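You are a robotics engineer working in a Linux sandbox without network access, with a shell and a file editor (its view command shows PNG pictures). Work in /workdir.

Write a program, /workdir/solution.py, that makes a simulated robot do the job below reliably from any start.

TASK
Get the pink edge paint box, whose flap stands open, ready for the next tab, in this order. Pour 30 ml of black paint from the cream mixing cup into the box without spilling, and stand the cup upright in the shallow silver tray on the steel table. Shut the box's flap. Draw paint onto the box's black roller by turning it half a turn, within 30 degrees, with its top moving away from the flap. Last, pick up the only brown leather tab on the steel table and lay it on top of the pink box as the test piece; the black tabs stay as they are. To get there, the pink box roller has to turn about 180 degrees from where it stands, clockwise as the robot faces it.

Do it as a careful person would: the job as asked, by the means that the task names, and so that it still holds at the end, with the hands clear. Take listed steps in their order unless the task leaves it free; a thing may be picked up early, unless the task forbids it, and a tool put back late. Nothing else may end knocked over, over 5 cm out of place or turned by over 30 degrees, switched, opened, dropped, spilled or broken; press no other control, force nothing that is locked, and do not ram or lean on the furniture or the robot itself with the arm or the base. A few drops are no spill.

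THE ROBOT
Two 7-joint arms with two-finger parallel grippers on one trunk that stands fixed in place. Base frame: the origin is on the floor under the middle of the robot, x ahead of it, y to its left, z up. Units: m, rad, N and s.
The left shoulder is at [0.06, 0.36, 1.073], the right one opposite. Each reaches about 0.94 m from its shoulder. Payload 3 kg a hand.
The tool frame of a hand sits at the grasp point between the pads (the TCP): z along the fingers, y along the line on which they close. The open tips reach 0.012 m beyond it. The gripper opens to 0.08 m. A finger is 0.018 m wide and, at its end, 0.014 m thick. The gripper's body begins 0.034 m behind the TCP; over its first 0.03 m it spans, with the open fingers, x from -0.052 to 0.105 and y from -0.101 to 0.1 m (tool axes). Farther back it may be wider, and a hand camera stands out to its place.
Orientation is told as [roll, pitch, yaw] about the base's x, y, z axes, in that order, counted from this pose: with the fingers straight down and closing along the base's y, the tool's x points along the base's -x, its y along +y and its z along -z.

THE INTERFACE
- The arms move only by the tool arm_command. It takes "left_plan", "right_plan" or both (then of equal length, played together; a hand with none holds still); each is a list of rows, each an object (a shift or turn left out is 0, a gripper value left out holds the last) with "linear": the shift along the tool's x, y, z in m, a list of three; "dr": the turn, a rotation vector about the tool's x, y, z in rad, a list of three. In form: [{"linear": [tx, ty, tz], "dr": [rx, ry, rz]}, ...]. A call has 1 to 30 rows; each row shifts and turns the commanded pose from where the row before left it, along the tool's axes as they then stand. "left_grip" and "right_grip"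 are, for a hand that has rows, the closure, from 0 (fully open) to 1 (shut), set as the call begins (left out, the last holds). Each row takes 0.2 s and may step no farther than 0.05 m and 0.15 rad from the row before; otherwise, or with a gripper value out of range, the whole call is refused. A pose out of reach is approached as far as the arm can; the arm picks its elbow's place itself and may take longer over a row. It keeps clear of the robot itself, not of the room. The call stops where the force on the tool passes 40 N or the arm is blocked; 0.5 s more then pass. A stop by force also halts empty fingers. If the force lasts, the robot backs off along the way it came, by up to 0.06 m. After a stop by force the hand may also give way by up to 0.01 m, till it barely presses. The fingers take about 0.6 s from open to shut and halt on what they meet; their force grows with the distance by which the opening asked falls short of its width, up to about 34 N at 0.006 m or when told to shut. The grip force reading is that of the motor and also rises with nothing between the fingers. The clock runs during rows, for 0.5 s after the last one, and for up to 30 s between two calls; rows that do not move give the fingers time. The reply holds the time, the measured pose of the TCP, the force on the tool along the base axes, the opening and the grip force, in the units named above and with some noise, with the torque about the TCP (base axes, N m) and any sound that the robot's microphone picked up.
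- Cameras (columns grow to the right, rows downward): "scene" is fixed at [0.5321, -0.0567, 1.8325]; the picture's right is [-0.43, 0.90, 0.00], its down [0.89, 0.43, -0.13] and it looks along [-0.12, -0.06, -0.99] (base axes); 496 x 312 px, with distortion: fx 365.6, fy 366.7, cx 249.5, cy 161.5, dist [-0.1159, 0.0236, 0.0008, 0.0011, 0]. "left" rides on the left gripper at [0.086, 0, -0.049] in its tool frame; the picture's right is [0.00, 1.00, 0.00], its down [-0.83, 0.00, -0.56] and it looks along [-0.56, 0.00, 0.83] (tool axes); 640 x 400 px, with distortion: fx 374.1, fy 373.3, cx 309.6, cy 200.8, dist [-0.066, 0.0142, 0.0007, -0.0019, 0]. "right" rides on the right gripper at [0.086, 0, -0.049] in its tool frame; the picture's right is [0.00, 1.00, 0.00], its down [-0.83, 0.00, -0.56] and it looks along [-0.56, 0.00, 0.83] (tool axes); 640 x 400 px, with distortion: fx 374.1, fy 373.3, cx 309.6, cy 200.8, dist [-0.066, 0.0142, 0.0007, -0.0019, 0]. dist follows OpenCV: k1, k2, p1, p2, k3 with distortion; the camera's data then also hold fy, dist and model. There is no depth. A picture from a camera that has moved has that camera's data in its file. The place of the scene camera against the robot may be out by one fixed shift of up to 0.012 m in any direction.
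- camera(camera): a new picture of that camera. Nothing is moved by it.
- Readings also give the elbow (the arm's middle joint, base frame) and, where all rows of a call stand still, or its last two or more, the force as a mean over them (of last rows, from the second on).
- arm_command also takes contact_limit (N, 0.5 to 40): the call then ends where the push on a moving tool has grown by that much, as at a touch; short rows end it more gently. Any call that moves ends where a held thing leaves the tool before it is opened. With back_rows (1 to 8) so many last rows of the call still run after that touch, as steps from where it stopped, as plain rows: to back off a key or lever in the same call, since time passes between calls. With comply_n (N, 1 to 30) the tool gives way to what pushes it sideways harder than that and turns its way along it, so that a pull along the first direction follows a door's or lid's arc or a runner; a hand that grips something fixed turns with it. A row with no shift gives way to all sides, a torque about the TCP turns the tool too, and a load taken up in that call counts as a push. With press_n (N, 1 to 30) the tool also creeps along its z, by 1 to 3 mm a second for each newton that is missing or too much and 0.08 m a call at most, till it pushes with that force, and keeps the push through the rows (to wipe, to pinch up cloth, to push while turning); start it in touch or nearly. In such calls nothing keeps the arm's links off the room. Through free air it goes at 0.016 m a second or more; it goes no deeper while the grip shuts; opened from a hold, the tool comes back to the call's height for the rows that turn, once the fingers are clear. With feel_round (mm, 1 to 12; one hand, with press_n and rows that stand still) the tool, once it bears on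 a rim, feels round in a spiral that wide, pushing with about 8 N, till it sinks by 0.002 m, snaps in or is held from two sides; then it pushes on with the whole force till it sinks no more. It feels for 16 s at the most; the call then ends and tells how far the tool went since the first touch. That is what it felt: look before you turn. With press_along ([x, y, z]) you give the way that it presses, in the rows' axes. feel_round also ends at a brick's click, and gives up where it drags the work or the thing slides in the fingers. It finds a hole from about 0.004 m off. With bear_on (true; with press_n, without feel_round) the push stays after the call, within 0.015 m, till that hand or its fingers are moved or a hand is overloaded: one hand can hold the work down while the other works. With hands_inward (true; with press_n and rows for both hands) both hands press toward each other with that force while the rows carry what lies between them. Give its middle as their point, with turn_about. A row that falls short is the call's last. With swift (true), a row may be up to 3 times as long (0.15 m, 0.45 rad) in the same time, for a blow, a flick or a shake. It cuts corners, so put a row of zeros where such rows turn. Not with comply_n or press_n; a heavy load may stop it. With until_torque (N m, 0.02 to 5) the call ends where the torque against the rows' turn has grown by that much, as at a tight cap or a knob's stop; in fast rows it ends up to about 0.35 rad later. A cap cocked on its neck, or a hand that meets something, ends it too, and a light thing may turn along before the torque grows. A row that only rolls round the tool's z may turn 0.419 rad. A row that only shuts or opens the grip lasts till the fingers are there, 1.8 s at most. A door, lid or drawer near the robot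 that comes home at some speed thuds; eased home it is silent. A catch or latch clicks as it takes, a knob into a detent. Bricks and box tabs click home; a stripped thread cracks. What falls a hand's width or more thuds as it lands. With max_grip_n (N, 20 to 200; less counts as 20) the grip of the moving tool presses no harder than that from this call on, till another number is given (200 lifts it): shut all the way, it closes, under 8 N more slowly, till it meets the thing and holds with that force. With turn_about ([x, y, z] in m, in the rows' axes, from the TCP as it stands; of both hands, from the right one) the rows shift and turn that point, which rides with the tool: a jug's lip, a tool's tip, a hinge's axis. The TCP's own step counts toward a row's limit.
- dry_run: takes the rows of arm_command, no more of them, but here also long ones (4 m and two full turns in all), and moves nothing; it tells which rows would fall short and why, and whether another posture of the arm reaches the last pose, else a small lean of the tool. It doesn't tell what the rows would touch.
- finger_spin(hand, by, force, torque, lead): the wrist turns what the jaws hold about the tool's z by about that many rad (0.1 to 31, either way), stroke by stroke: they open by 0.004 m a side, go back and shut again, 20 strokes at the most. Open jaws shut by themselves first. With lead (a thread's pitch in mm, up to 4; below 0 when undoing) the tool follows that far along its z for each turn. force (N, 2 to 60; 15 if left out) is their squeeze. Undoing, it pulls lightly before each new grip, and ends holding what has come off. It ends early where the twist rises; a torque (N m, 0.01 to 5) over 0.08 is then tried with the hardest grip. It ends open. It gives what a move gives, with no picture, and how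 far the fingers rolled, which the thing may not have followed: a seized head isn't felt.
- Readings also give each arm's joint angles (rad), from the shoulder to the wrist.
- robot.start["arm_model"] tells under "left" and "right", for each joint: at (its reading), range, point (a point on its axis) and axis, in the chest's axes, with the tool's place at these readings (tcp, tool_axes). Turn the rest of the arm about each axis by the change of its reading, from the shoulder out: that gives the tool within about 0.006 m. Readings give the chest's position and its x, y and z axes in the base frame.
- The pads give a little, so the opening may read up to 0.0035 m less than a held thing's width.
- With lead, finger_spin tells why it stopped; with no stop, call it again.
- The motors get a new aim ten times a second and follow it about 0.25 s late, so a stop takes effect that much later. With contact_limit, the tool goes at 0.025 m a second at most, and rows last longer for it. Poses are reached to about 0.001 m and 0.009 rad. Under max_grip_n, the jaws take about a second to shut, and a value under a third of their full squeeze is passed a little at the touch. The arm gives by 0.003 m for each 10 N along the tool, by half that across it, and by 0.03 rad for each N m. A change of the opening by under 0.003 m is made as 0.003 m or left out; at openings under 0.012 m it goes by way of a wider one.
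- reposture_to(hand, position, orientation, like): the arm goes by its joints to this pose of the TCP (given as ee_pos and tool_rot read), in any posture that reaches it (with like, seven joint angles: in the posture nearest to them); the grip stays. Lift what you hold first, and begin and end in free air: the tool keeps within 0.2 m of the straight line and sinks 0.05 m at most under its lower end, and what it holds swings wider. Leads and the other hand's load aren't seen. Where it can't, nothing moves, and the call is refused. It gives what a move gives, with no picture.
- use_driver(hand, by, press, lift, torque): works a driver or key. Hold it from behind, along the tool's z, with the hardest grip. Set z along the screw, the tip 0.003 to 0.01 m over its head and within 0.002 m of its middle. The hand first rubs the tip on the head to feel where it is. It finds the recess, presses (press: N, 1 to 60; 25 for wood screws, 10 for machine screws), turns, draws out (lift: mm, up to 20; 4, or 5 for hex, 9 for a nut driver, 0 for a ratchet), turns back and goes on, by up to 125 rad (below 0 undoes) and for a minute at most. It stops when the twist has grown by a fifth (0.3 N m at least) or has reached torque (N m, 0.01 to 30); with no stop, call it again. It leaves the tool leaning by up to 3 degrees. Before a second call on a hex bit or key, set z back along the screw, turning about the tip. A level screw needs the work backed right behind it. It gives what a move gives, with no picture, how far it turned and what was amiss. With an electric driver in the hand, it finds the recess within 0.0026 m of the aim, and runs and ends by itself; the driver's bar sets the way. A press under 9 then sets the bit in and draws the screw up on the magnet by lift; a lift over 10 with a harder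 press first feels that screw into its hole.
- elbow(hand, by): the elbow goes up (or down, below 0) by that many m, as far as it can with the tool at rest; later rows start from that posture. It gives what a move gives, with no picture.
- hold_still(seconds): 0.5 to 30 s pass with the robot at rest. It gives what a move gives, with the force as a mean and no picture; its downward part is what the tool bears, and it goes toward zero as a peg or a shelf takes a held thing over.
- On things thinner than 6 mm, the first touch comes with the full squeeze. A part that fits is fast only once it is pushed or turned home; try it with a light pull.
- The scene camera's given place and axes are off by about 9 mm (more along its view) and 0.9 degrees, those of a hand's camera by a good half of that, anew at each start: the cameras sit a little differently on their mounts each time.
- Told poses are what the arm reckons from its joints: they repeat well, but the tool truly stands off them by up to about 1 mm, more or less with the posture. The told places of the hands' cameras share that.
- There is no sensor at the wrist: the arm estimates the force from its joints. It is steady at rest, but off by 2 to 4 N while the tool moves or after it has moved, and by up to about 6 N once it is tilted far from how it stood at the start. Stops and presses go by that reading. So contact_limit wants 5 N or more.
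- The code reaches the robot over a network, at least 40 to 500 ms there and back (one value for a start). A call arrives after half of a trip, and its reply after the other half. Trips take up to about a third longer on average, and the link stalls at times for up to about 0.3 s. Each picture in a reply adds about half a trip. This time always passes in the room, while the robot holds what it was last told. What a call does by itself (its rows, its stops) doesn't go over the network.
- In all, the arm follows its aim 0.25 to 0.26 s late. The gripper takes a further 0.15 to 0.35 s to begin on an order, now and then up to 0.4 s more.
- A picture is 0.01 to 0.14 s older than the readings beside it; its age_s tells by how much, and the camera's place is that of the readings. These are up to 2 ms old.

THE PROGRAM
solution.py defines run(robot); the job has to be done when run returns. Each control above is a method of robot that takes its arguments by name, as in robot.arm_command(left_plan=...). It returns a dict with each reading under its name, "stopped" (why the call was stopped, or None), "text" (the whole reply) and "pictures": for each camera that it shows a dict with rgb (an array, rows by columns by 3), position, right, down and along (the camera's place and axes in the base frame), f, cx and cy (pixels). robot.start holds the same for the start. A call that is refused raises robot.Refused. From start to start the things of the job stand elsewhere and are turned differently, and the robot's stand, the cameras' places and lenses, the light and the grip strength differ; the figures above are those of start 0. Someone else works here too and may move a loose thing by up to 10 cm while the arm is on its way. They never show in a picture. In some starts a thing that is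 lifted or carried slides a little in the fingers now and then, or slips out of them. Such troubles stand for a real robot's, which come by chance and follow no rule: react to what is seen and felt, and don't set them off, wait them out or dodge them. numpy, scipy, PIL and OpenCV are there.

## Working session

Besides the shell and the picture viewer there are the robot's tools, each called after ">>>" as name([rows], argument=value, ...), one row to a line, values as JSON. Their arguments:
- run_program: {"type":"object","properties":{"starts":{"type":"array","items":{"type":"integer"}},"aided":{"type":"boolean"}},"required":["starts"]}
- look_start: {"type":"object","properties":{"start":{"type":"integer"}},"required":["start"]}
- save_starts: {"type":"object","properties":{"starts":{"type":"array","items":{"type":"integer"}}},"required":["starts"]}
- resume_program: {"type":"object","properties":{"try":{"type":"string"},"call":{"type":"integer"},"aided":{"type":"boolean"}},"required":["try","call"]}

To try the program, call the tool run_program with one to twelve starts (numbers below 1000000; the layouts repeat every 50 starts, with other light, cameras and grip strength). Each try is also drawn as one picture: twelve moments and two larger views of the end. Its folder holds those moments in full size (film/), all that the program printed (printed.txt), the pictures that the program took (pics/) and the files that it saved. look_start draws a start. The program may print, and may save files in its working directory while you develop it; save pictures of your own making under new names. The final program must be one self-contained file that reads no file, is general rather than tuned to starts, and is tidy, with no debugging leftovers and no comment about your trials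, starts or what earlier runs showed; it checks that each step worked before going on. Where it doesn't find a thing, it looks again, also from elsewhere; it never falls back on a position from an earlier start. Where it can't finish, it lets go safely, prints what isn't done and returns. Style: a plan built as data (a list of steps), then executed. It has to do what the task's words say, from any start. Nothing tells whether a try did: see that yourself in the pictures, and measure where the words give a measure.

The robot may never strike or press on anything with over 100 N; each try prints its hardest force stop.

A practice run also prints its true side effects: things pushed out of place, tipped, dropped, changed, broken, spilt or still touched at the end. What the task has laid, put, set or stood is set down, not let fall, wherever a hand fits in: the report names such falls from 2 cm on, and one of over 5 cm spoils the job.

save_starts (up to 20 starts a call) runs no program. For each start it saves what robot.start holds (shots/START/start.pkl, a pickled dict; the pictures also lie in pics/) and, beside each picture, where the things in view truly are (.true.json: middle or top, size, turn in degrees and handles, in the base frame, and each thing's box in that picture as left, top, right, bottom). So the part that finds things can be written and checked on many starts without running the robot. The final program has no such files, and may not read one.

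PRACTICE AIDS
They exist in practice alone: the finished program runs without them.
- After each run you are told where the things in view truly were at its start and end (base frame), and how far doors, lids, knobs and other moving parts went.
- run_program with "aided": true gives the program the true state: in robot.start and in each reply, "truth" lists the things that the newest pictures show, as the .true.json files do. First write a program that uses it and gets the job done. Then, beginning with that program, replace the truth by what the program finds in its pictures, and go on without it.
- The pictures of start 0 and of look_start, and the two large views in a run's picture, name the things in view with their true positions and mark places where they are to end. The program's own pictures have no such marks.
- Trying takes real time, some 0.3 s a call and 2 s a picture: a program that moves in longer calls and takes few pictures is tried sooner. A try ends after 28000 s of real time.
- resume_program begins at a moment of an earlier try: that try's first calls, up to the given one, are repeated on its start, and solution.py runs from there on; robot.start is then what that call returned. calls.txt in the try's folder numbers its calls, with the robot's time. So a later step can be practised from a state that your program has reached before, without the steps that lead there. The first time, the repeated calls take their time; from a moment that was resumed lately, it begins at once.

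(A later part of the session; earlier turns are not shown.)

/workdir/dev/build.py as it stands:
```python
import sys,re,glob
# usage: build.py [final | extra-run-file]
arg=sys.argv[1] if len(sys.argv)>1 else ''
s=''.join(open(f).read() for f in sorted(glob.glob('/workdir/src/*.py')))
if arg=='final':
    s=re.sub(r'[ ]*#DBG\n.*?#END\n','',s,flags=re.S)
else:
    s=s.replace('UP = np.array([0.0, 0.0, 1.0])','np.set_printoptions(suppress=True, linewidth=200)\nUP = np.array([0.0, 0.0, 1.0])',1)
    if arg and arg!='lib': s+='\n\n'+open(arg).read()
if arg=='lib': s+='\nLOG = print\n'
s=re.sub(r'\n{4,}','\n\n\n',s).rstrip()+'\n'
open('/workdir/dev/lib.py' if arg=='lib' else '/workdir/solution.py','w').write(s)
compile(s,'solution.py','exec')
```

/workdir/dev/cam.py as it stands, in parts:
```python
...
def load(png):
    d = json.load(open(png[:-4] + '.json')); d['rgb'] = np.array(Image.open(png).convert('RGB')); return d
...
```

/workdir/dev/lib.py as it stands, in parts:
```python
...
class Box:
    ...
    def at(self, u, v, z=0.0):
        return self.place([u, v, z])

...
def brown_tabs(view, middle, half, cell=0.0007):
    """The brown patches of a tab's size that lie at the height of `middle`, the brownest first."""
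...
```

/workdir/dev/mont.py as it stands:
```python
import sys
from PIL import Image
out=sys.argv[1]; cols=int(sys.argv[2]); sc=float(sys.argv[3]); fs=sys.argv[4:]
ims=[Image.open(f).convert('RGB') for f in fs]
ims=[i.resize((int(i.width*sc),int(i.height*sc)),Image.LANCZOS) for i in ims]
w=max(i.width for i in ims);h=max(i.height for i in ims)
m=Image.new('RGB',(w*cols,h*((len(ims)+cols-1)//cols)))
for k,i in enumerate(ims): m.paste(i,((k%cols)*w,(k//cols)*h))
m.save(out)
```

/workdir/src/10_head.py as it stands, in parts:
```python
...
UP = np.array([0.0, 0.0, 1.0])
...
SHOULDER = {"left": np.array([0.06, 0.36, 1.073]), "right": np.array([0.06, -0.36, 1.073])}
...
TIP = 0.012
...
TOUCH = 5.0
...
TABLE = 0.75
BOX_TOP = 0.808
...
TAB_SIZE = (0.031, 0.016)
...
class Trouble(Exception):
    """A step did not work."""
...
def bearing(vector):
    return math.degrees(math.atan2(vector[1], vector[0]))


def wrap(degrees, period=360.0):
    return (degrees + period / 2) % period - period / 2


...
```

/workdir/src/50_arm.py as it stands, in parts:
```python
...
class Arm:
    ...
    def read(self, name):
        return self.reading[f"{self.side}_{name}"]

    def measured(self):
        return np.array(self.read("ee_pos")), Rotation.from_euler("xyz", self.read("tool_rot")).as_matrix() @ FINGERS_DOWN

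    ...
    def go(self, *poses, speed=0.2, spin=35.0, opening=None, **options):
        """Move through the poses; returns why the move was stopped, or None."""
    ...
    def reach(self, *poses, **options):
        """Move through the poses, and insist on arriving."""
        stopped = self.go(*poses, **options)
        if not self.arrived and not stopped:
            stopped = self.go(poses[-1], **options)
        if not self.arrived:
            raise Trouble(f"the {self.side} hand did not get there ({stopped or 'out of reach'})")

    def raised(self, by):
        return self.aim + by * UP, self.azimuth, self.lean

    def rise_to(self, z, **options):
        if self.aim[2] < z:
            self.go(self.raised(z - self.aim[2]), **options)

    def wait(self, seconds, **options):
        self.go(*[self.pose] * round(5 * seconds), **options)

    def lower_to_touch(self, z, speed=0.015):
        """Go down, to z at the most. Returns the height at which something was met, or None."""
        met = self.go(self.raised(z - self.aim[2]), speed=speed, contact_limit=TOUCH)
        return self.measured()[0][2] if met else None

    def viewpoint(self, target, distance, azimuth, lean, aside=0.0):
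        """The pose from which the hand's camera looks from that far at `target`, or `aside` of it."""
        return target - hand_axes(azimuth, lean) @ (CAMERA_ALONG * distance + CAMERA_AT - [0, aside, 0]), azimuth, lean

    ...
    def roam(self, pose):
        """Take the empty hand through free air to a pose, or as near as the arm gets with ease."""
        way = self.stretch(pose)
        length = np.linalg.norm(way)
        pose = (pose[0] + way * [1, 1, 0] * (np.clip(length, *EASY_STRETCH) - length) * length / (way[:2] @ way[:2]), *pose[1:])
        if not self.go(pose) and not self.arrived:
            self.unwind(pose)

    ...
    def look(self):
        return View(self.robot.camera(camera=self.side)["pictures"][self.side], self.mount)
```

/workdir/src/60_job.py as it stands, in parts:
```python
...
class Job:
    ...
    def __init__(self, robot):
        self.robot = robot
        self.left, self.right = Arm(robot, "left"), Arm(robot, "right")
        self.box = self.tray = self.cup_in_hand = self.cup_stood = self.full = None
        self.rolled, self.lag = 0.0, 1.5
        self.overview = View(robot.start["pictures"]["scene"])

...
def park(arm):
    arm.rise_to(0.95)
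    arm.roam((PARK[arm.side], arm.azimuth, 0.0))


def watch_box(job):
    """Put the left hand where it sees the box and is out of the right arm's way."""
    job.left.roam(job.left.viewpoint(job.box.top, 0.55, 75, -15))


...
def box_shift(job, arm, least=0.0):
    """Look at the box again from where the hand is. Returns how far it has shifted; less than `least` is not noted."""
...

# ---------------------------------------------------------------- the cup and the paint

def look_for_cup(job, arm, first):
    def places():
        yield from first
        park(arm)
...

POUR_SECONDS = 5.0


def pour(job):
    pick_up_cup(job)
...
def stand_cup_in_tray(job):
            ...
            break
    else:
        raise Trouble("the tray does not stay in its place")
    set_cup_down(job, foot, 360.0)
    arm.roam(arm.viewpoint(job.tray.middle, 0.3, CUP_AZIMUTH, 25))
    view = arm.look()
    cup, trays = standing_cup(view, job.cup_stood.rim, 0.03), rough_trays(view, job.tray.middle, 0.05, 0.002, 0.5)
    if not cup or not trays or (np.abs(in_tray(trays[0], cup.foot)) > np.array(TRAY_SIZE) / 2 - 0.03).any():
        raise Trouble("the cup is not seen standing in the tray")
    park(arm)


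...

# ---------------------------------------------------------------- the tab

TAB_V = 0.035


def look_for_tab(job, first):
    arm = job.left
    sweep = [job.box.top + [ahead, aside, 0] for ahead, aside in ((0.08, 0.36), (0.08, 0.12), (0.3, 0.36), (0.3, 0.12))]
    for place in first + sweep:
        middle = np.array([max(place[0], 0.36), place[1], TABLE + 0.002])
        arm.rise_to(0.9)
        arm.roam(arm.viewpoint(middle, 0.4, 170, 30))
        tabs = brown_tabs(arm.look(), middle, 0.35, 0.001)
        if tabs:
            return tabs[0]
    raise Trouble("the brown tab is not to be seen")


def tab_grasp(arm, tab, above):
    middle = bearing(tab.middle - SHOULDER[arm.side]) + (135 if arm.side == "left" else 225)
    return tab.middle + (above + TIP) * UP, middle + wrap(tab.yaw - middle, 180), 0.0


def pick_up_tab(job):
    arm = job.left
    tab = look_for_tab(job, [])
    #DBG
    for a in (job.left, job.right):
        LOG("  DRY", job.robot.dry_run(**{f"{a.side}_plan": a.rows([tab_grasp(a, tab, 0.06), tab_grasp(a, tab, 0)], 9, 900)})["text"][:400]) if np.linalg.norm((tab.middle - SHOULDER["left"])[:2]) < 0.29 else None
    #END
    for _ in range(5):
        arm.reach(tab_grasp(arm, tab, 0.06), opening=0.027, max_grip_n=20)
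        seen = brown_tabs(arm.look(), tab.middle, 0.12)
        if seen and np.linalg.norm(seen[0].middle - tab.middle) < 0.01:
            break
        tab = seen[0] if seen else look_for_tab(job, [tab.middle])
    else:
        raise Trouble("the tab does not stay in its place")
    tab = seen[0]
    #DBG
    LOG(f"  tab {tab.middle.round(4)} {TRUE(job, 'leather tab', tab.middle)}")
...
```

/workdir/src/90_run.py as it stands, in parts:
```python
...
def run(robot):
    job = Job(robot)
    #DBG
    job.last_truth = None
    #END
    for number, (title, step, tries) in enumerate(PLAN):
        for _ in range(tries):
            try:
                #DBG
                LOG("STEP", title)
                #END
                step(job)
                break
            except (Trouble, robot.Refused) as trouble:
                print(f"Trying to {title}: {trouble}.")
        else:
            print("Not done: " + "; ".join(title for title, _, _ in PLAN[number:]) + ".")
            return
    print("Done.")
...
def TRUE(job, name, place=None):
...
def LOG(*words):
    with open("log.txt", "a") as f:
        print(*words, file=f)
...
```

```bash
cd /workdir && cat src/20_cam.py src/30_box.py
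```

```text
# ---------------------------------------------------------------- pictures

class View:
    """A picture with its camera; `mount` corrects the camera's shift and turn, in its own axes."""

    def __init__(self, picture, mount=np.zeros(6)):
        self.picture = picture
        self.rgb = np.asarray(picture["rgb"], np.float32)
        u, _, vt = np.linalg.svd(np.column_stack([picture["right"], picture["down"], picture["along"]]))
        self.told = (np.array(picture["position"], float), u @ vt)
        self.focal = np.array([picture["f"], picture.get("fy", picture["f"])], float)
        self.middle = np.array([picture["cx"], picture["cy"]], float)
        self.dist = np.array(picture.get("dist", np.zeros(5)), float)
        self.remount(mount)

    def remount(self, mount):
        self.position = self.told[0] + self.told[1] @ mount[:3]
        self.axes = self.told[1] @ turn(mount[3:6])

    def project(self, points):
        c = (np.asarray(points, float) - self.position) @ self.axes
        depth = np.maximum(c[..., 2], 1e-3)
        x, y = np.clip(c[..., 0] / depth, -1.5, 1.5), np.clip(c[..., 1] / depth, -1.5, 1.5)
        k1, k2, p1, p2, k3 = self.dist
        r2 = x * x + y * y
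        gain = 1 + r2 * (k1 + r2 * (k2 + r2 * k3))
        bent = [x * gain + 2 * p1 * x * y + p2 * (r2 + 2 * x * x), y * gain + p1 * (r2 + 2 * y * y) + 2 * p2 * x * y]
        return np.stack(bent, -1) * self.focal + self.middle

    def on_level(self, pixels, z):
        """Where the rays of these pixels meet the height z."""
        lens = np.array([[self.focal[0], 0, self.middle[0]], [0, self.focal[1], self.middle[1]], [0, 0, 1]])
        flat = cv2.undistortPoints(np.asarray(pixels, float).reshape(-1, 1, 2), lens, self.dist).reshape(-1, 2)
        rays = np.c_[flat, np.ones(len(flat))] @ self.axes.T
        return self.position + rays * ((z - self.position[2]) / np.minimum(rays[:, 2:], -1e-3))

    def shows(self, pixels, margin=2):
        rows, columns = self.rgb.shape[:2]
        return ((pixels >= margin) & (pixels <= np.array([columns, rows]) - 1 - margin)).all(-1)

    def level_map(self, middle, half, cell, hidden=None):
        """The picture laid flat at the height of `middle`, rows along x: colours, which are seen, places."""
        steps = np.arange(-round(half / cell), round(half / cell) + 1) * cell
        places = middle + np.stack(np.meshgrid(steps, steps, [0.0], indexing="ij"), -1)[:, :, 0]
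        pixels = self.project(places).astype(np.float32)
        colours = cv2.remap(self.rgb, pixels[..., 0], pixels[..., 1], cv2.INTER_LINEAR, borderMode=cv2.BORDER_REPLICATE)
        seen = self.shows(pixels)
        if hidden is not None:
            seen &= cv2.remap(hidden, pixels[..., 0], pixels[..., 1], cv2.INTER_NEAREST) == 0
        return colours, seen, places


def across(image, pixels, normals, reach):
    """Profiles of an image through these pixels, along their normals, in half pixels."""
    spots = pixels[:, None] + np.arange(-reach, reach + 0.1, 0.5)[:, None] * normals[:, None]
    return map_coordinates(image, [spots[..., 1], spots[..., 0]], order=1, mode="nearest")


def slope(profiles):
    return 2 * gaussian_filter1d(profiles, 1.5, axis=1, order=1, mode="nearest")


def strongest(profiles, pixels, normals):
    """The pixel, to a fraction, at which each profile is highest, and that height."""
    i = np.clip(profiles.argmax(1), 1, profiles.shape[1] - 2)
    a, b, c = (profiles[np.arange(len(i)), i + k] for k in (-1, 0, 1))
    steps = i + np.clip(0.5 * (a - c) / np.minimum(a - 2 * b + c, -1e-9), -1, 1) - profiles.shape[1] // 2
    return pixels + 0.5 * steps[:, None] * normals, b


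def softened(errors, scale):
    """Errors whose squares grow only slowly beyond `scale`, so that strays count for little."""
    return np.sign(errors) * scale * np.sqrt(np.log1p((errors / scale) ** 2))


def outline(size, corner, yaw=0.0, count=120):
    """Evenly spread points and outward normals of a level rectangle with rounded corners."""
    angles = np.radians(np.arange(0.5, 361))
    rays = np.c_[np.cos(angles), np.sin(angles), 0 * angles]
    fine = corner * rays + np.sign(rays) * (np.r_[size, 0] / 2 - corner)
    way = np.r_[0, np.cumsum(np.linalg.norm(np.diff(fine, axis=0), axis=1))]
    spots = np.linspace(0, way[-1], count, endpoint=False)
    points, normals = (np.column_stack([np.interp(spots, way, c) for c in a.T]) for a in (fine, rays))
    axes = turn(UP * math.radians(yaw))
    return points @ axes.T, normals @ axes.T


def circle(radius):
    return outline((2 * radius, 2 * radius), radius)


def match_outlines(view, middle, half, cell, shapes, hidden=None, count=1):
    """The places within `half` of `middle` where edges run along one of the shapes: (score, place, shape's index)."""
    border = max(np.abs(points).max() for points, _ in shapes) + 2 * cell
    colours, seen, places = view.level_map(middle, half + border, cell, hidden)
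    logs = np.log(gaussian_filter(colours, (0.8, 0.8, 0)) + 20)
    layers = np.stack([logs.mean(-1), 2 * (logs[..., :2].mean(-1) - logs[..., 2])], -1)
    steps = np.gradient(layers, axis=0) + 1j * np.gradient(layers, axis=1)
    edges = seen * (steps ** 2).sum(-1) / ((np.abs(steps) ** 2).sum(-1) + 0.02 ** 2)
    size = 2 * round(half / cell) + 1
    first = (len(edges) - size) // 2
    scores = np.zeros((len(shapes), size, size), np.float32)
    real, imag = edges.real.astype(np.float32), edges.imag.astype(np.float32)
    for score, (points, normals) in zip(scores, shapes):
        for (i, j), (x, y) in zip(first + np.round(points[:, :2] / cell).astype(int), normals[:, :2]):
            score += (x * x - y * y) * real[i:i + size, j:j + size] + 2 * x * y * imag[i:i + size, j:j + size]
        score /= len(points)
    best, places = scores.max(0), places[first:first + size, first:first + size]
    matches = []
    for _ in range(count):
        i, j = np.unravel_index(best.argmax(), best.shape)
        matches.append((float(best[i, j]), places[i, j], int(scores[:, i, j].argmax())))
        best[np.linalg.norm(places - places[i, j], axis=-1) < 0.03] = -1
    return matches


# ---------------------------------------------------------------- the paint box

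def block(us, vs, zs):
    return np.array(list(itertools.product(us, vs, zs)), float)


BOX_BODY = [block((-0.051, 0.051), (-0.0597, 0.0595), (-0.037, -0.008)),
            block((-0.055, 0.055), (-0.04, 0.065), (-0.0064, -0.003)),
            block((-0.055, -0.035), (-0.064, 0.0), (-0.0064, -0.003)),
            block((0.035, 0.055), (-0.064, 0.0), (-0.0064, -0.003))]
BOX_FLAP = block((-0.05, 0.05), (0.0, 0.051), (-0.0021, -0.0006))
BOX_WINDOWS = [block((-0.035, 0.035), (-0.055, -0.01), [0.0]), block((-0.044, 0.044), (0.014, 0.054), [0.0])]


@dataclass
class Box:
    top: np.ndarray
    yaw: float
    flap: float = FLAP_OPEN

    def place(self, points):
        return self.top + np.asarray(points) @ turn(UP * math.radians(self.yaw)).T

    def at(self, u, v, z=0.0):
        return self.place([u, v, z])

    def blocks(self):
        return self.place(BOX_BODY + [BOX_FLAP @ turn([math.radians(self.flap), 0, 0]).T + HINGE])


def pinkness(rgb):
    return (rgb[..., 0] + rgb[..., 2]) / 2 - rgb[..., 1]


def pink_patch(view):
    """Mask of the largest pink patch of a picture."""
    rgb = gaussian_filter(view.rgb, (0.7, 0.7, 0))
    pink = (pinkness(rgb) > np.maximum(22, 0.22 * rgb[..., 0])) & (rgb[..., 0] > 1.1 * rgb[..., 2]) & (rgb[..., 2] > rgb[..., 1])
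    _, labels = cv2.connectedComponents(cv2.dilate(pink.astype(np.uint8), np.ones((5, 5))))
    return pink & (labels == np.bincount(labels[pink], minlength=1).argmax())


def hull_middle(pixels):
    moments = cv2.moments(cv2.convexHull(np.asarray(pixels, np.float32).reshape(-1, 2)))
    return np.array([moments["m10"], moments["m01"]]) / max(moments["m00"], 1e-9)


def pink_place(view):
    """Rough place of the box's top in any picture, or None."""
    pixels = np.argwhere(pink_patch(view))[:, ::-1]
    area = len(pixels) * ((view.position[2] - BOX_TOP) / view.focal[0]) ** 2
    return view.on_level(hull_middle(pixels), BOX_TOP)[0] if area > 0.001 else None


def box_overlap(view, box, pink):
    """How well the box's drawing covers the pink patch, from 0 to 1."""
    drawn = np.zeros(pink.shape, np.uint8)
    *body, flap = box.blocks()
    for corners, value in [(b, 1) for b in body] + [(box.place(w), 0) for w in BOX_WINDOWS] + [(flap, 1)]:
        cv2.fillConvexPoly(drawn, cv2.convexHull(view.project(corners).round().astype(np.int32)), value)
    return (pink & (drawn > 0)).sum() / max((pink | (drawn > 0)).sum(), 1)


def centred(view, box, middle):
    """The box shifted so that its outline has that middle in the picture."""
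    for _ in range(2):
        drawn, seen = view.on_level([hull_middle(view.project(box.blocks())), middle], box.top[2])
        box = replace(box, top=box.top + seen - drawn)
    return box


def spot_box(view, flap):
    """The box in a near picture, to a few mm and degrees, or None."""
    place, pink = pink_place(view), pink_patch(view)
    if place is None:
        return None
    middle = hull_middle(np.argwhere(pink)[:, ::-1])
    trials = [centred(view, Box(place, yaw, flap), middle) for yaw in np.arange(-180.0, 180.0, 4.0)]
    box = max(trials, key=lambda trial: box_overlap(view, trial, pink))
    return box if box_overlap(view, box, pink) > 0.5 else None


def box_edges(view, box, reach):
    """Points of the box's outline as weights of its corners, their normals and where the picture has them."""
    blocks = box.blocks()
    corners = view.project(blocks).astype(np.float32)
    hulls = [cv2.convexHull(c, returnPoints=False)[:, 0] for c in corners]
    weights, normals = [], []
    for k, hull in enumerate(hulls):
        for a, b in zip(hull, np.roll(hull, -1)):
            length, side = np.linalg.norm(blocks[k, a] - blocks[k, b]), corners[k, b] - corners[k, a]
            normal = np.array([side[1], -side[0]]) / np.linalg.norm(side)
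            for share in np.arange(0.01, length - 0.01, 0.003) / length if length > 0.035 else []:
                pixel = view.project(blocks[k, a] + share * (blocks[k, b] - blocks[k, a])) + normal
                if all(cv2.pointPolygonTest(c[h], tuple(pixel), False) < 0 for c, h in zip(corners, hulls)):
                    weight = np.zeros(blocks.shape[:2])
                    weight[k, a], weight[k, b] = 1 - share, share
                    weights.append(weight.ravel())
                    normals.append(normal)
    weights, normals = np.array(weights), np.array(normals)
    pixels = view.project(weights @ blocks.reshape(-1, 3))
    found, drop = strongest(-slope(across(pinkness(view.rgb), pixels, normals, reach)), pixels, normals)
    good = (drop > 3) & view.shows(pixels, 4)
    return weights[good], normals[good], found[good], len(good)


def fit_box(views, box, mount, calibrate=False):
    """Fit the box, and if asked the camera's mount, to pictures. Returns both and the share of edges that fit."""
    def unpack(x):
        trial = replace(box, top=np.array([x[0], x[1], box.top[2]]), yaw=x[2])
        for view in views:
            view.remount(x[3:] if calibrate else mount)
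        return trial

    def prior(x):
        return x[3:] / MOUNT_DOUBT if calibrate else []

    def middle_errors(x):
        trial = unpack(x)
        errors = [hull_middle(view.project(trial.blocks())) - middle for view, middle in zip(views, middles)]
        return np.concatenate(errors + [prior(x), [x[2] - box.yaw]])

    def edge_errors(x):
        corners = unpack(x).blocks().reshape(-1, 3)
        return np.concatenate([((view.project(w @ corners) - p) * n).sum(1) for view, (w, n, p, _) in zip(views, edges)])

    x = np.r_[box.top[:2], box.yaw, mount if calibrate else []]
    scale = np.r_[0.003, 0.003, 1.0, MOUNT_DOUBT][:len(x)]
    if calibrate:
        middles = [hull_middle(np.argwhere(pink_patch(view))[:, ::-1]) for view in views]
        x = least_squares(middle_errors, x, x_scale=scale, diff_step=1e-3, loss="soft_l1", f_scale=3).x
    for reach in (12, 7, 4, 3):
        trial = unpack(x)
        edges = [box_edges(view, trial, reach) for view in views]
        if sum(len(edge[0]) for edge in edges) < 30:
            return box, mount, 0.0
        x = least_squares(lambda x: np.r_[softened(edge_errors(x), reach / 3), prior(x)], x, x_scale=scale, max_nfev=10).x
    fitting = (np.abs(edge_errors(x)) < 1.5).sum() / sum(edge[3] for edge in edges)
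    return unpack(x), x[3:] if calibrate else mount, fitting
```

```bash
cd /workdir && cat src/35_cup.py; ls runs | tail -8; cat shots/18/pics/*scene*.true.json | head -c 3500
```

```text
# ---------------------------------------------------------------- the cup

RING = circle(1.0)[0]


@dataclass
class Cup:
    """The middle of the rim, the axis toward the rim, how far under the rim the paint stands, and the grip's squash."""
    rim: np.ndarray
    axis: np.ndarray
    depth: float
    squash: float = 0.0

    @property
    def foot(self):
        return self.rim - CUP_HEIGHT * self.axis

    def outlines(self, view):
        """The rim's outside, its inside and the paint's edge in a picture from the hand that may hold the cup."""
        spokes = RING @ turn(np.cross(UP, self.axis)).T
        spokes -= self.squash * np.outer(spokes @ view.axes[:, 0], view.axes[:, 0])
        mouth, walls = (CUP_RADIUS - CUP_WALL) * spokes, -self.axis - CUP_TAPER * spokes
        paint = mouth - walls * (self.depth * self.axis[2] + mouth[:, 2:]) / walls[:, 2:]
        return view.project(self.rim + np.stack([CUP_RADIUS * spokes, mouth, paint]))


def millilitres(depth):
    """The paint in an upright cup that stands this far under the rim."""
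    radii = CUP_RADIUS - CUP_WALL - CUP_TAPER * np.array([depth, CUP_HEIGHT - CUP_FLOOR])
    return 1e6 * math.pi * (radii[0] ** 3 - radii[1] ** 3) / (3 * CUP_TAPER)


def tilt_to_keep(volume):
    """The tilt at which just that many ml stay in the cup."""
    depths = np.linspace(0, CUP_HEIGHT - CUP_FLOOR, 300)
    radii = CUP_RADIUS - CUP_WALL - CUP_TAPER * depths

    def kept(tilt):
        chords = np.clip((radii[0] - depths / math.tan(math.radians(tilt))) / radii, -1, 1)
        return 1e6 * np.mean(radii ** 2 * (np.arccos(chords) - chords * np.sqrt(1 - chords ** 2))) * depths[-1]

    return brentq(lambda tilt: kept(tilt) - np.clip(volume, 0.1, kept(1.0)), 1.0, 100.0)


def outward(ring):
    normals = ring - ring.mean(0)
    return normals / np.linalg.norm(normals, axis=1, keepdims=True)


def inside_by(ring, pixels):
    return np.array([cv2.pointPolygonTest(ring.astype(np.float32), tuple(pixel), True) for pixel in pixels])


def cup_edges(view, cup, reach):
    """For the rim and for the paint: the normals, where the picture has the edge, which are clear, and which could be."""
    grey, yellow = view.rgb.mean(-1), view.rgb[..., :2].mean(-1) - view.rgb[..., 2]
    rim, mouth, paint = cup.outlines(view)
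    rim_normals, paint_normals = outward(rim), outward(paint)
    change = 0.4 * np.abs(slope(across(grey, rim, rim_normals, reach))) - slope(across(yellow, rim, rim_normals, reach))
    rim_found, rim_step = strongest(change, rim, rim_normals)
    # The paint mirrors the lamps, but ends in a dark ring: brightness with something darker beyond it is no edge.
    darkest_beyond = np.minimum.accumulate(across(grey, paint, paint_normals, reach)[:, ::-1], axis=1)[:, ::-1]
    paint_found, paint_step = strongest(slope(darkest_beyond), paint, paint_normals)
    rim_seen = view.shows(rim, reach) & (inside_by(paint, rim) < -reach - 3)
    paint_seen = view.shows(paint, reach) & (inside_by(mouth, paint) > reach / 2 + 1)
    return ((rim_normals, rim_found, rim_seen & (rim_step > 2), rim_seen),
            (paint_normals, paint_found, paint_seen & (paint_step > 3), paint_seen))


def fit_cup(view, cup, doubt, reaches):
    """Fit the cup to a picture, given the doubts of the guess's (place, height, tilt, squash). None if it does not fit."""
    def unpack(x):
        return Cup(cup.rim + x[:3], turn([x[3], x[4], 0]) @ cup.axis, cup.depth + x[5], cup.squash + x[6])

    def errors(x):
        rim, _, paint = unpack(x).outlines(view)
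        # The paint's near and far edges are blurred by reflections, so only its width tells its depth.
        paint[:, 1] += x[7] * (paint[:, 1] - paint[:, 1].mean())
        return [((ring - found) * normals).sum(1)[clear] for ring, (normals, found, clear, _) in zip((rim, paint), edges)]

    place, height, tilt, squash = doubt
    x, doubts = np.zeros(8), np.array([place, place, height, tilt, tilt, 0.03, squash, 0.01])
    for reach in reaches:
        edges = cup_edges(view, unpack(x), reach)
        x = least_squares(lambda x: np.r_[softened(np.concatenate(errors(x)), reach / 4), x / doubts], x,
                          x_scale=0.003, max_nfev=15).x
    fitting = [(np.abs(e) < 1.5).sum() / max(edge[3].sum(), 30) for e, edge in zip(errors(x), edges)]
    #DBG
    LOG(f"  cup fit {np.round(fitting, 2)} seen {[int(e[3].sum()) for e in edges]} x {(1000 * x).round(1)} squash {unpack(x).squash:.4f} ml {millilitres(unpack(x).depth):.1f}")
    #END
    return unpack(x) if min(fitting) > 0.5 else None


def paint_depth(view, cup):
    """The depth at which the paint's edge stands out best."""
    def step(depth):
        paint = replace(cup, depth=depth).outlines(view)[2]
        normals = outward(paint)
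        inside, outside = across(grey, paint - normals, normals, 1), across(grey, paint + 6 * normals, normals, 4)
        return np.median(np.log(outside.min(1) + 20) - np.log(inside.min(1) + 20))

    grey = view.rgb.mean(-1)
    return max(np.arange(0.008, CUP_HEIGHT, 0.001), key=step)


def rough_cups(view, middle, half, cell):
    rim = np.array([middle[0], middle[1], TABLE + CUP_HEIGHT])
    return [place for score, place, _ in match_outlines(view, rim, half, cell, [circle(CUP_RADIUS)], count=3) if score > 0.55]


def standing_cup(view, middle, half):
    """A cup with paint in it that stands within `half` of `middle`, or None."""
    for rim in rough_cups(view, middle, half, 0.001):
        cup = Cup(rim, UP, 0.0)
        cup = fit_cup(view, replace(cup, depth=paint_depth(view, cup)), (0.01, 0.002, 0.005, 0.001), (6, 5, 4, 4))
        if cup and abs(cup.rim[2] - rim[2]) < 0.008:
            return cup
    return None


012_start44
012_start8
012_start9
013_start0
014_start0
015_start0
016_start9
017_start9
{"time_s": 0.0, "things": [{"name": "mixing cup", "centre": [0.552, -0.252, 0.795], "size": [0.072, 0.07, 0.09], "yaw": 5.0, "tilt": 0, "foot_top_z": [0.75, 0.84], "box": [298, 145, 324, 172]}, {"name": "edge paint box", "centre": [0.26, -0.194, 0.788], "size": [0.13, 0.11, 0.04], "yaw": -95.0, "tilt": 0, "foot_top_z": [0.768, 0.808], "box": [199, 190, 256, 247]}, {"name": "drying tray", "centre": [0.835, -0.236, 0.758], "size": [0.18, 0.13, 0.016], "yaw": 163.0, "tilt": 0, "foot_top_z": [0.75, 0.766], "box": [328, 68, 394, 126]}, {"name": "pink paint box flap", "centre": [0.26, -0.195, 0.838], "handles": [[0.259, -0.206, 0.862]], "moves": "turns", "axis": [1.0, -0.08, 0.0], "pivot": [0.261, -0.183, 0.809], "now": 115.0, "shut_open": [0.0, 115.0], "box": [213, 205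, 241, 231]}, {"name": "pink box roller", "centre": [0.258, -0.224, 0.794], "moves": "turns", "axis": [1.0, -0.08, 0.0], "pivot": [0.258, -0.224, 0.794], "now": 0.0, "shut_open": [0.0, 360.0], "box": [222, 214, 247, 239]}, {"name": "leather tab", "centre": [0.279, 0.332, 0.751], "size": [0.031, 0.016, 0.002], "yaw": 95.0, "tilt": 0, "foot_top_z": [0.75, 0.752], "box": [113, 98, 122, 106]}, {"name": "leather tab", "centre": [0.527, -0.015, 0.762], "size": [0.031, 0.016, 0.002], "yaw": 18.0, "tilt": 5, "foot_top_z": [0.759, 0.764], "box": [242, 112, 250, 122]}, {"name": "leather tab", "centre": [0.539, -0.011, 0.761], "size": [0.031, 0.016, 0.002], "yaw": 20.0, "tilt": 5, "foot_top_z": [0.758, 0.763]}, {"name": "leather tab", "centre": [0.541, -0.027, 0.759], "size": [0.031, 0.016, 0.002], "yaw": -39.0, "tilt": 4, "foot_top_z": [0.757, 0.762], "box": [249, 115, 258, 120]}, {"name": "leather tab", "centre": [0.561, -0.031, 0.762], "size": [0.031, 0.016, 0.002], "yaw": -12.0, "tilt": 4, "foot_top_z": [0.76, 0.764], "box": [253, 109, 262, 117]}, {"name": "leather tab", "centre": [0.552, -0.004, 0.76], "size": [0.031, 0.016, 0.002], "yaw": -21.0, "tilt": 4, "foot_top_z": [0.757, 0.762], "box": [244, 106, 254, 113]}, {"name": "leather tab", "centre": [0.539, 0.019, 0.759], "size": [0.031, 0.016, 0.002], "yaw": -7.0, "tilt": 12, "foot_top_z": [0.754, 0.764], "box": [237, 104, 246, 112]}, {"name": "leather tab", "centre": [0.511, 0.001, 0.757], "size": [0.031, 0.016, 0.002], "yaw": -78.0, "tilt": 8, "foot_top_z": [0.755, 0.759], "box": [234, 114, 243, 122]}, {"name": "leather tab", "centre": [0.547, -0.015, 0.757], "size": [0.031, 0.016, 0.002], "yaw": 45.0, "tilt": 4, "foot_top_z": [0.755, 0.76]}, {"name": "leather tab", "centre": [0.518, -0.039, 0.757], "size": [0.031, 0.016, 0.002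], "yaw": 41.0, "tilt": 12, "foot_top_z": [0.752, 0.762], "box": [248, 120, 252, 129]}, {"name": "leather tab", "centre": [0.514, -0.033, 0.755], "size": [0.031, 0.016, 0.002], "yaw": -33.0, "tilt": 12, "foot_top_z": [0.751, 0.76]}]}
```

View /workdir/start0/pics/000_scene.png

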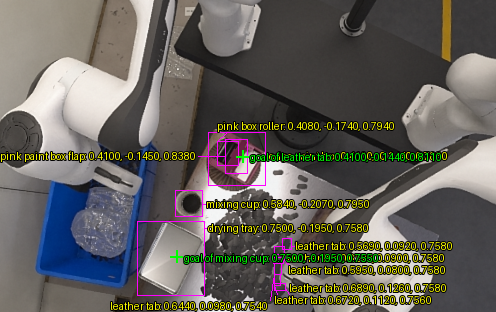

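```bash
cd /workdir && cat > dev/t_lay.py <<'E'
import json,glob,numpy as np
for s in range(50):
    T={}
    tabs=[]
    for f in glob.glob(f'shots/{s}/pics/*.true.json'):
        for t in json.load(open(f))['things']:
            if t['name']=='leather tab':
                if not any(np.allclose(t['centre'],u['centre']) for u in tabs): tabs.append(t)
            else: T[t['name']]=t
    flat=[t for t in tabs if t['centre'][2]<0.752 and t['tilt']==0]
    b=T.get('edge paint box')
    out=f"{s:2d} box {b['centre'][:2]} {b['yaw']:.0f} "
    for t in flat[:2]:
        c=np.array(t['centre'])
        o=[np.linalg.norm(c-u['centre']) for u in tabs if u is not t]
        out+=f"| tab {t['centre'][:2]} yaw {t['yaw']:.0f} dL {np.hypot(c[0]-.06,c[1]-.36):.3f} dR {np.hypot(c[0]-.06,c[1]+.36):.2f} nn {min(o) if o else 9:.2f}"
    print(out)
E
python dev/t_lay.py
```

```text
 0 box [0.41, -0.144] -95 
 1 box [0.36, -0.194] -95 | tab [0.439, 0.028] yaw -40 dL 0.504 dR 0.54 nn 0.02| tab [0.37, 0.003] yaw -68 dL 0.473 dR 0.48 nn 0.07
 2 box [0.41, -0.094] -95 | tab [0.491, 0.347] yaw -144 dL 0.431 dR 0.83 nn 0.39| tab [0.589, -0.055] yaw -28 dL 0.672 dR 0.61 nn 0.02
 3 box [0.36, -0.194] -95 
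 4 box [0.36, -0.094] -95 | tab [0.47, 0.41] yaw 143 dL 0.413 dR 0.87 nn 0.29
 5 box [0.41, -0.144] -95 | tab [0.363, 0.271] yaw 87 dL 0.316 dR 0.70 nn 0.27
 6 box [0.26, -0.094] -95 | tab [0.278, 0.14] yaw 106 dL 0.310 dR 0.55 nn 0.19
 7 box [0.41, -0.144] -95 | tab [0.454, 0.062] yaw 122 dL 0.494 dR 0.58 nn 0.04| tab [0.42, 0.053] yaw -68 dL 0.473 dR 0.55 nn 0.03
 8 box [0.31, -0.244] -95 | tab [0.334, 0.183] yaw -29 dL 0.326 dR 0.61 nn 0.23
 9 box [0.46, -0.144] -95 | tab [0.498, 0.35] yaw 128 dL 0.438 dR 0.83 nn 0.25| tab [0.599, 0.126] yaw -45 dL 0.588 dR 0.73 nn 0.04
10 box [0.41, -0.094] -95 | tab [0.402, 0.38] yaw 20 dL 0.343 dR 0.82 nn 0.32| tab [0.675, 0.166] yaw 39 dL 0.645 dR 0.81 nn 0.01
11 box [0.41, -0.144] -95 | tab [0.523, 0.289] yaw -74 dL 0.468 dR 0.80 nn 0.17| tab [0.549, 0.126] yaw -45 dL 0.542 dR 0.69 nn 0.04
12 box [0.41, -0.144] -95 | tab [0.378, 0.255] yaw 136 dL 0.335 dR 0.69 nn 0.21| tab [0.549, 0.126] yaw -45 dL 0.542 dR 0.69 nn 0.04
13 box [0.41, -0.194] -95 | tab [0.517, 0.247] yaw -105 dL 0.471 dR 0.76 nn 0.22| tab [0.489, 0.028] yaw -40 dL 0.542 dR 0.58 nn 0.02
14 box [0.41, -0.144] -95 | tab [0.375, 0.105] yaw 131 dL 0.405 dR 0.56 nn 0.16| tab [0.549, 0.126] yaw -45 dL 0.542 dR 0.69 nn 0.04
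15 box [0.41, -0.144] -95 | tab [0.364, 0.213] yaw -152 dL 0.338 dR 0.65 nn 0.27
16 box [0.41, -0.144] -95 | tab [0.596, 0.24] yaw 160 dL 0.549 dR 0.80 nn 0.19| tab [0.396, 0.064] yaw -66 dL 0.448 dR 0.54 nn 0.02
17 box [0.41, -0.144] -95 | tab [0.516, 0.306] yaw 119 dL 0.459 dR 0.81 nn 0.18| tab [0.549, 0.126] yaw -45 dL 0.542 dR 0.69 nn 0.04
18 box [0.26, -0.194] -95 | tab [0.279, 0.332] yaw 95 dL 0.221 dR 0.73 nn 0.40
19 box [0.41, -0.094] -95 | tab [0.549, 0.176] yaw -45 dL 0.522 dR 0.73 nn 0.04
20 box [0.36, -0.194] -95 | tab [0.478, 0.238] yaw -120 dL 0.435 dR 0.73 nn 0.21| tab [0.439, 0.028] yaw -40 dL 0.504 dR 0.54 nn 0.02
21 box [0.46, -0.094] -95 | tab [0.482, 0.322] yaw 33 dL 0.424 dR 0.80 nn 0.20| tab [0.539, 0.127] yaw -40 dL 0.533 dR 0.68 nn 0.02
22 box [0.41, -0.194] -95 | tab [0.497, 0.257] yaw -75 dL 0.449 dR 0.76 nn 0.23| tab [0.396, 0.014] yaw -66 dL 0.482 dR 0.50 nn 0.02
23 box [0.36, -0.194] -95 | tab [0.456, 0.251] yaw -37 dL 0.411 dR 0.73 nn 0.22| tab [0.439, 0.028] yaw -40 dL 0.504 dR 0.54 nn 0.02
24 box [0.46, -0.144] -95 | tab [0.599, 0.126] yaw -45 dL 0.588 dR 0.73 nn 0.04
25 box [0.46, -0.194] -95 | tab [0.514, 0.228] yaw -20 dL 0.473 dR 0.74 nn 0.24
26 box [0.41, -0.144] -95 | tab [0.448, 0.297] yaw 89 dL 0.393 dR 0.76 nn 0.24| tab [0.42, 0.053] yaw -68 dL 0.473 dR 0.55 nn 0.03
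27 box [0.36, -0.194] -95 | tab [0.39, 0.302] yaw -163 dL 0.335 dR 0.74 nn 0.28| tab [0.346, 0.014] yaw -66 dL 0.449 dR 0.47 nn 0.02
28 box [0.41, -0.144] -95 | tab [0.4, 0.308] yaw -179 dL 0.344 dR 0.75 nn 0.27| tab [0.505, -0.087] yaw -1 dL 0.631 dR 0.52 nn 0.01
29 box [0.36, -0.144] -95 | tab [0.505, 0.296] yaw 152 dL 0.450 dR 0.79 nn 0.20
30 box [0.36, -0.194] -95 | tab [0.328, 0.146] yaw -44 dL 0.343 dR 0.57 nn 0.30
31 box [0.41, -0.144] -95 | tab [0.367, 0.289] yaw 162 dL 0.315 dR 0.72 nn 0.24| tab [0.489, 0.077] yaw -40 dL 0.514 dR 0.61 nn 0.02
32 box [0.36, -0.194] -95 | tab [0.354, 0.34] yaw 28 dL 0.295 dR 0.76 nn 0.50| tab [0.539, -0.155] yaw -28 dL 0.703 dR 0.52 nn 0.02
33 box [0.36, -0.144] -95 | tab [0.335, 0.273] yaw 92 dL 0.288 dR 0.69 nn 0.33
34 box [0.46, -0.194] -95 | tab [0.577, 0.29] yaw 159 dL 0.522 dR 0.83 nn 0.22| tab [0.599, 0.076] yaw -45 dL 0.609 dR 0.69 nn 0.04
35 box [0.41, -0.144] -95 | tab [0.447, 0.323] yaw -168 dL 0.389 dR 0.79 nn 0.26| tab [0.374, 0.057] yaw -88 dL 0.436 dR 0.52 nn 0.02
36 box [0.41, -0.194] -95 | tab [0.583, 0.173] yaw -72 dL 0.555 dR 0.75 nn 0.14
37 box [0.46, -0.194] -95 | tab [0.595, 0.276] yaw 163 dL 0.542 dR 0.83 nn 0.25| tab [0.424, 0.007] yaw -88 dL 0.507 dR 0.52 nn 0.02
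38 box [0.36, -0.144] -95 
39 box [0.36, -0.094] -95 | tab [0.325, 0.377] yaw 84 dL 0.266 dR 0.78 nn 0.34
40 box [0.36, -0.194] -95 | tab [0.316, 0.255] yaw -174 dL 0.277 dR 0.67 nn 0.29
41 box [0.46, -0.094] -95 | tab [0.641, 0.228] yaw 30 dL 0.596 dR 0.83 nn 0.11| tab [0.539, 0.127] yaw -40 dL 0.533 dR 0.68 nn 0.02
42 box [0.41, -0.244] -95 | tab [0.461, 0.244] yaw -47 dL 0.417 dR 0.72 nn 0.24| tab [0.549, 0.026] yaw -45 dL 0.592 dR 0.62 nn 0.04
43 box [0.36, -0.194] -95 | tab [0.383, 0.222] yaw -162 dL 0.351 dR 0.67 nn 0.29
44 box [0.26, -0.194] -95 | tab [0.32, 0.251] yaw -80 dL 0.282 dR 0.66 nn 0.23
45 box [0.41, -0.144] -95 | tab [0.609, 0.183] yaw 157 dL 0.577 dR 0.77 nn 0.08| tab [0.549, 0.126] yaw -45 dL 0.542 dR 0.69 nn 0.04
46 box [0.41, -0.094] -95 | tab [0.491, 0.369] yaw 53 dL 0.431 dR 0.85 nn 0.20| tab [0.549, 0.176] yaw -45 dL 0.522 dR 0.73 nn 0.04
47 box [0.46, -0.144] -95 | tab [0.546, 0.345] yaw 39 dL 0.486 dR 0.86 nn 0.27| tab [0.47, 0.053] yaw -68 dL 0.512 dR 0.58 nn 0.03
48 box [0.41, -0.194] -95 | tab [0.446, 0.251] yaw 36 dL 0.401 dR 0.72 nn 0.24
49 box [0.36, -0.194] -95 | tab [0.363, 0.334] yaw 13 dL 0.304 dR 0.76 nn 0.42
```

```bash
cd /workdir && ls runs/014_start0/pics | tr '\n' ' '; cat start0/pics/000_scene.json | head -c 600; ls runs/014_start0
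```

```text
000_left.json 000_left.png 000_right.json 000_right.png 000_scene.json 000_scene.png 002_scene.json 002_scene.png 004_left.json 004_left.png 007_left.json 007_left.png 009_left.json 009_left.png 012_left.json 012_left.png 016_right.json 016_right.png 018_right.json 018_right.png 021_right.json 021_right.png 023_right.json 023_right.png 026_right.json 026_right.png 028_right.json 028_right.png 032_right.json 032_right.png 036_right.json 036_right.png 041_right.json 041_right.png 043_left.json 043_left.png 055_right.json 055_right.png 058_left.json 058_left.png 069_right.json 069_right.png 072_right.json 072_right.png 074_right.json 074_right.png 075_right.json 075_right.png 083_right.json 083_right.png 088_left.json 088_left.png 093_left.json 093_left.png 095_left.json 095_left.png 120_left.json 120_left.png 123_left.json 123_left.png 125_left.json 125_left.png 135_left.json 135_left.png 138_left.json 138_left.png 148_left.json 148_left.png 150_left.json 150_left.png 155_left.json 155_left.png 157_left.json 157_left.png 161_left.json 161_left.png 164_left.json 164_left.png {"position": [0.5321, -0.0567, 1.8325], "right": [-0.4301, 0.9028, 0.0], "down": [0.8949, 0.4263, -0.1318], "along": [-0.119, -0.0567, -0.9913], "f": 365.6, "cx": 249.5, "cy": 161.5, "fy": 366.7, "dist": [-0.1159, 0.0236, 0.0008, 0.0011, 0], "model": "radial", "age_s": 0.081}calls.txt
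film
film.png
log.txt
pics
printed.txt
solution.py
```

```bash
cd /workdir && python dev/mont.py /tmp/m.png 2 1 runs/014_start0/pics/088_left.png runs/014_start0/pics/095_left.png runs/014_start0/pics/120_left.png runs/014_start0/pics/123_left.png
```

```text
(no output)
```

View /tmp/m.png

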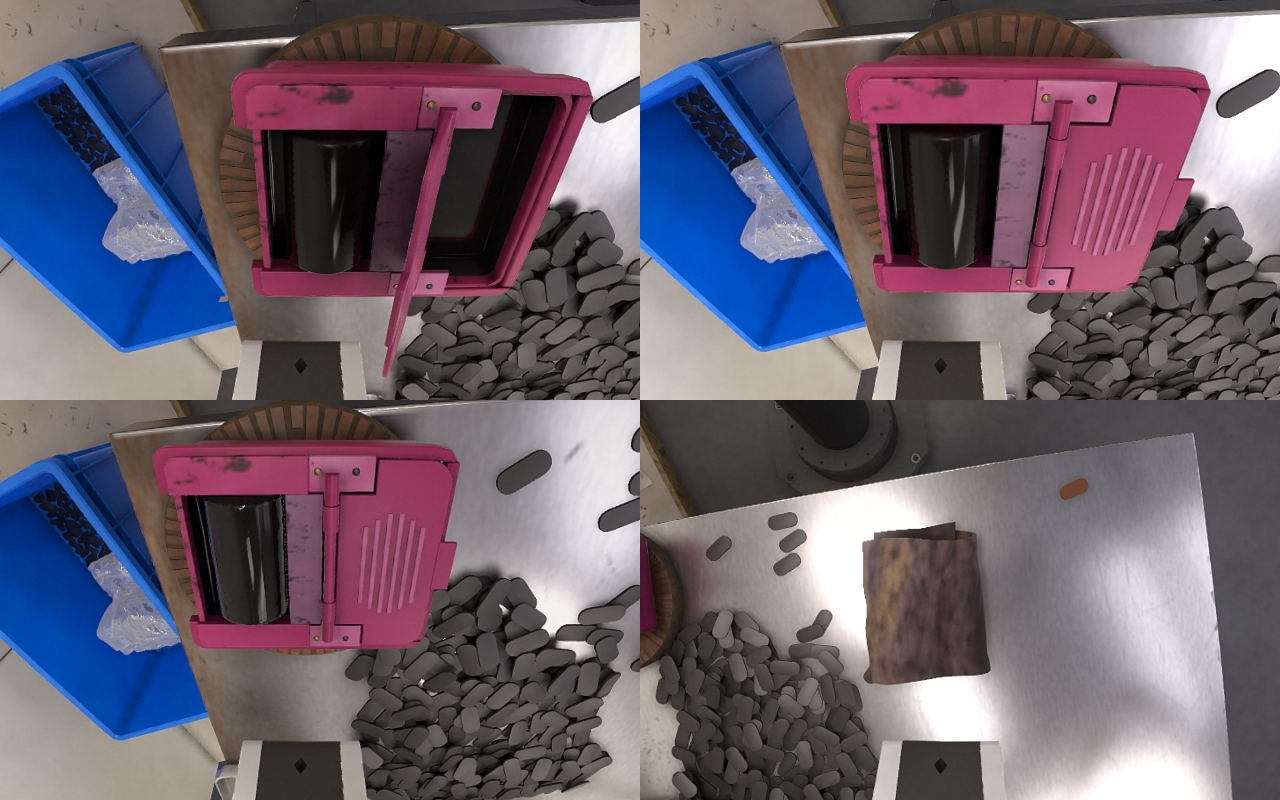

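```bash
cd /workdir && python - <<'E'
import re
s=open('src/60_job.py').read()
i=s.index('# ---------------------------------------------------------------- the tab')
s=s[:i]+'''# ---------------------------------------------------------------- the tab

TAB_V = 0.033
TAB_OPENING = 0.043


def look_for_tab(job, first):
    arm = job.left
    sweep = [job.box.top + [ahead, aside, 0] for ahead, aside in ((0.08, 0.36), (0.08, 0.12), (0.3, 0.36), (0.3, 0.12))]
    for place in first + sweep:
        middle = np.array([max(place[0], 0.36), place[1], TABLE + 0.002])
        arm.rise_to(0.9)
        arm.roam(arm.viewpoint(middle, 0.4, 170, 30))
        tabs = brown_tabs(arm.look(), middle, 0.35, 0.001)
        if tabs:
            return tabs[0]
    raise Trouble("the brown tab is not to be seen")


def tab_grasp(tab, above):
    """The pose with the fingertips that far over the tab's two ends. Squeezed across its width, it would tip up."""
    easy = bearing(tab.middle - SHOULDER["left"]) + 135
    return tab.middle + (above + TIP) * UP, easy + wrap(tab.yaw + 90 - easy, 180), 0.0


def holds_tab(arm):
    return abs(arm.read("opening") - TAB_SIZE[0]) < 0.005


def pick_up_tab(job):
    arm = job.left
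    tab = look_for_tab(job, [job.tab.middle] if job.tab else [])
    for _ in range(5):
        job.tab = tab
        arm.reach(tab_grasp(tab, 0.06), opening=TAB_OPENING, max_grip_n=20)
        seen = brown_tabs(arm.look(), tab.middle, 0.12)
        if seen and np.linalg.norm(seen[0].middle - tab.middle) < 0.01:
            break
        tab = seen[0] if seen else look_for_tab(job, [tab.middle])
    else:
        raise Trouble("the tab does not stay in its place")
    job.tab = tab = seen[0]
    #DBG
    LOG(f"  tab {tab.middle.round(4)} {tab.yaw:.0f} {TRUE(job, 'leather tab', tab.middle)}")
    #END
    arm.reach(tab_grasp(tab, 0.025), speed=0.08)
    met = arm.go(tab_grasp(tab, 0.003), contact_limit=TOUCH + 2) or arm.lower_to_touch(TABLE + TIP - 0.004, speed=0.005)
    if not met:
        raise Trouble("the fingers did not find the table")
    arm.go(arm.raised(0.0001))
    for _ in range(2):
        arm.wait(1.6, opening=0.0)
        if not arm.reading["stopped"]:
            break
    arm.go(arm.raised(0.01), arm.raised(0.03), speed=0.04)
    #DBG
    LOG(f"  tab met {met} opening {arm.read('opening')} {TRUE(job, 'leather tab', arm.measured()[0] - TIP * UP)}")
    #END
    if not holds_tab(arm):
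        raise Trouble("the tab is not in the fingers")


def lay_tab(job):
    def over(v, z):
        return job.box.at(0, v, z + TIP), 90 + wrap(job.box.yaw, 180), 0.0

    arm = job.left
    if not holds_tab(arm):
        pick_up_tab(job)
    for _ in range(4):
        arm.reach(over(0.15, 0.0), speed=0.15)
        if box_shift(job, job.right, 0.006) < 0.006:
            break
    else:
        raise Trouble("the box does not stay in its place")
    arm.reach(over(0.11, 0.015), over(TAB_V, 0.015), over(TAB_V, 0.005), speed=0.08)
    if not holds_tab(arm):
        raise Trouble("the tab has slipped out of the fingers")
    met = arm.lower_to_touch(BOX_TOP + TIP - 0.005, speed=0.005)
    if not met:
        raise Trouble("the fingers did not find the flap")
    arm.go(arm.raised(0.0005))
    arm.wait(1.0, opening=TAB_OPENING)
    arm.go(arm.raised(0.015), over(TAB_V - 0.02, 0.08), speed=0.06)
    tabs = brown_tabs(arm.look(), job.box.at(0, TAB_V, 0.002), 0.05)
    #DBG
    LOG(f"  laid met {met} {tabs and TRUE(job, 'leather tab', tabs[0].middle)}")
    #END
    if not tabs:
        raise Trouble("the tab is not seen on the box")
    park(arm)
'''
s=s.replace('''def watch_box(job):
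    """Put the left hand where it sees the box and is out of the right arm's way."""
    job.left.roam(job.left.viewpoint(job.box.top, 0.55, 75, -15))
''','''def watch_box(job, arm):
    """Put a hand where it sees the box and is out of the other arm's way."""
    arm.rise_to(0.95)
    arm.roam(arm.viewpoint(job.box.top, 0.55, 75 if arm.side == "left" else 285, -15))
''')
s=s.replace('    watch_box(job)\n','    watch_box(job, job.left)\n')
s=s.replace('''        raise Trouble("the cup is not seen standing in the tray")
    park(arm)''','''        raise Trouble("the cup is not seen standing in the tray")
    watch_box(job, arm)''')
s=s.replace('self.box = self.tray = self.cup_in_hand','self.box = self.tray = self.tab = self.cup_in_hand')
s=s.replace('POUR_SECONDS = 5.0\n\n\n','')
s=s.replace('# ---------------------------------------------------------------- the cup and the paint\n','# ---------------------------------------------------------------- the cup and the paint\n\nPOUR_SECONDS = 5.0\n\n')
open('src/60_job.py','w').write(s)
r=open('src/90_run.py').read()
r=r.replace('''    #DBG
    job.last_truth = None
    #END
''','')
open('src/90_run.py','w').write(r)
E
cat > dev/x_tab.py <<'E'
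PLAN = [PLAN[0], PLAN[1], ("watch", lambda job: watch_box(job, job.right), 1), PLAN[5], PLAN[7]]
E
python dev/build.py dev/x_tab.py
```

```text
(no output)
```

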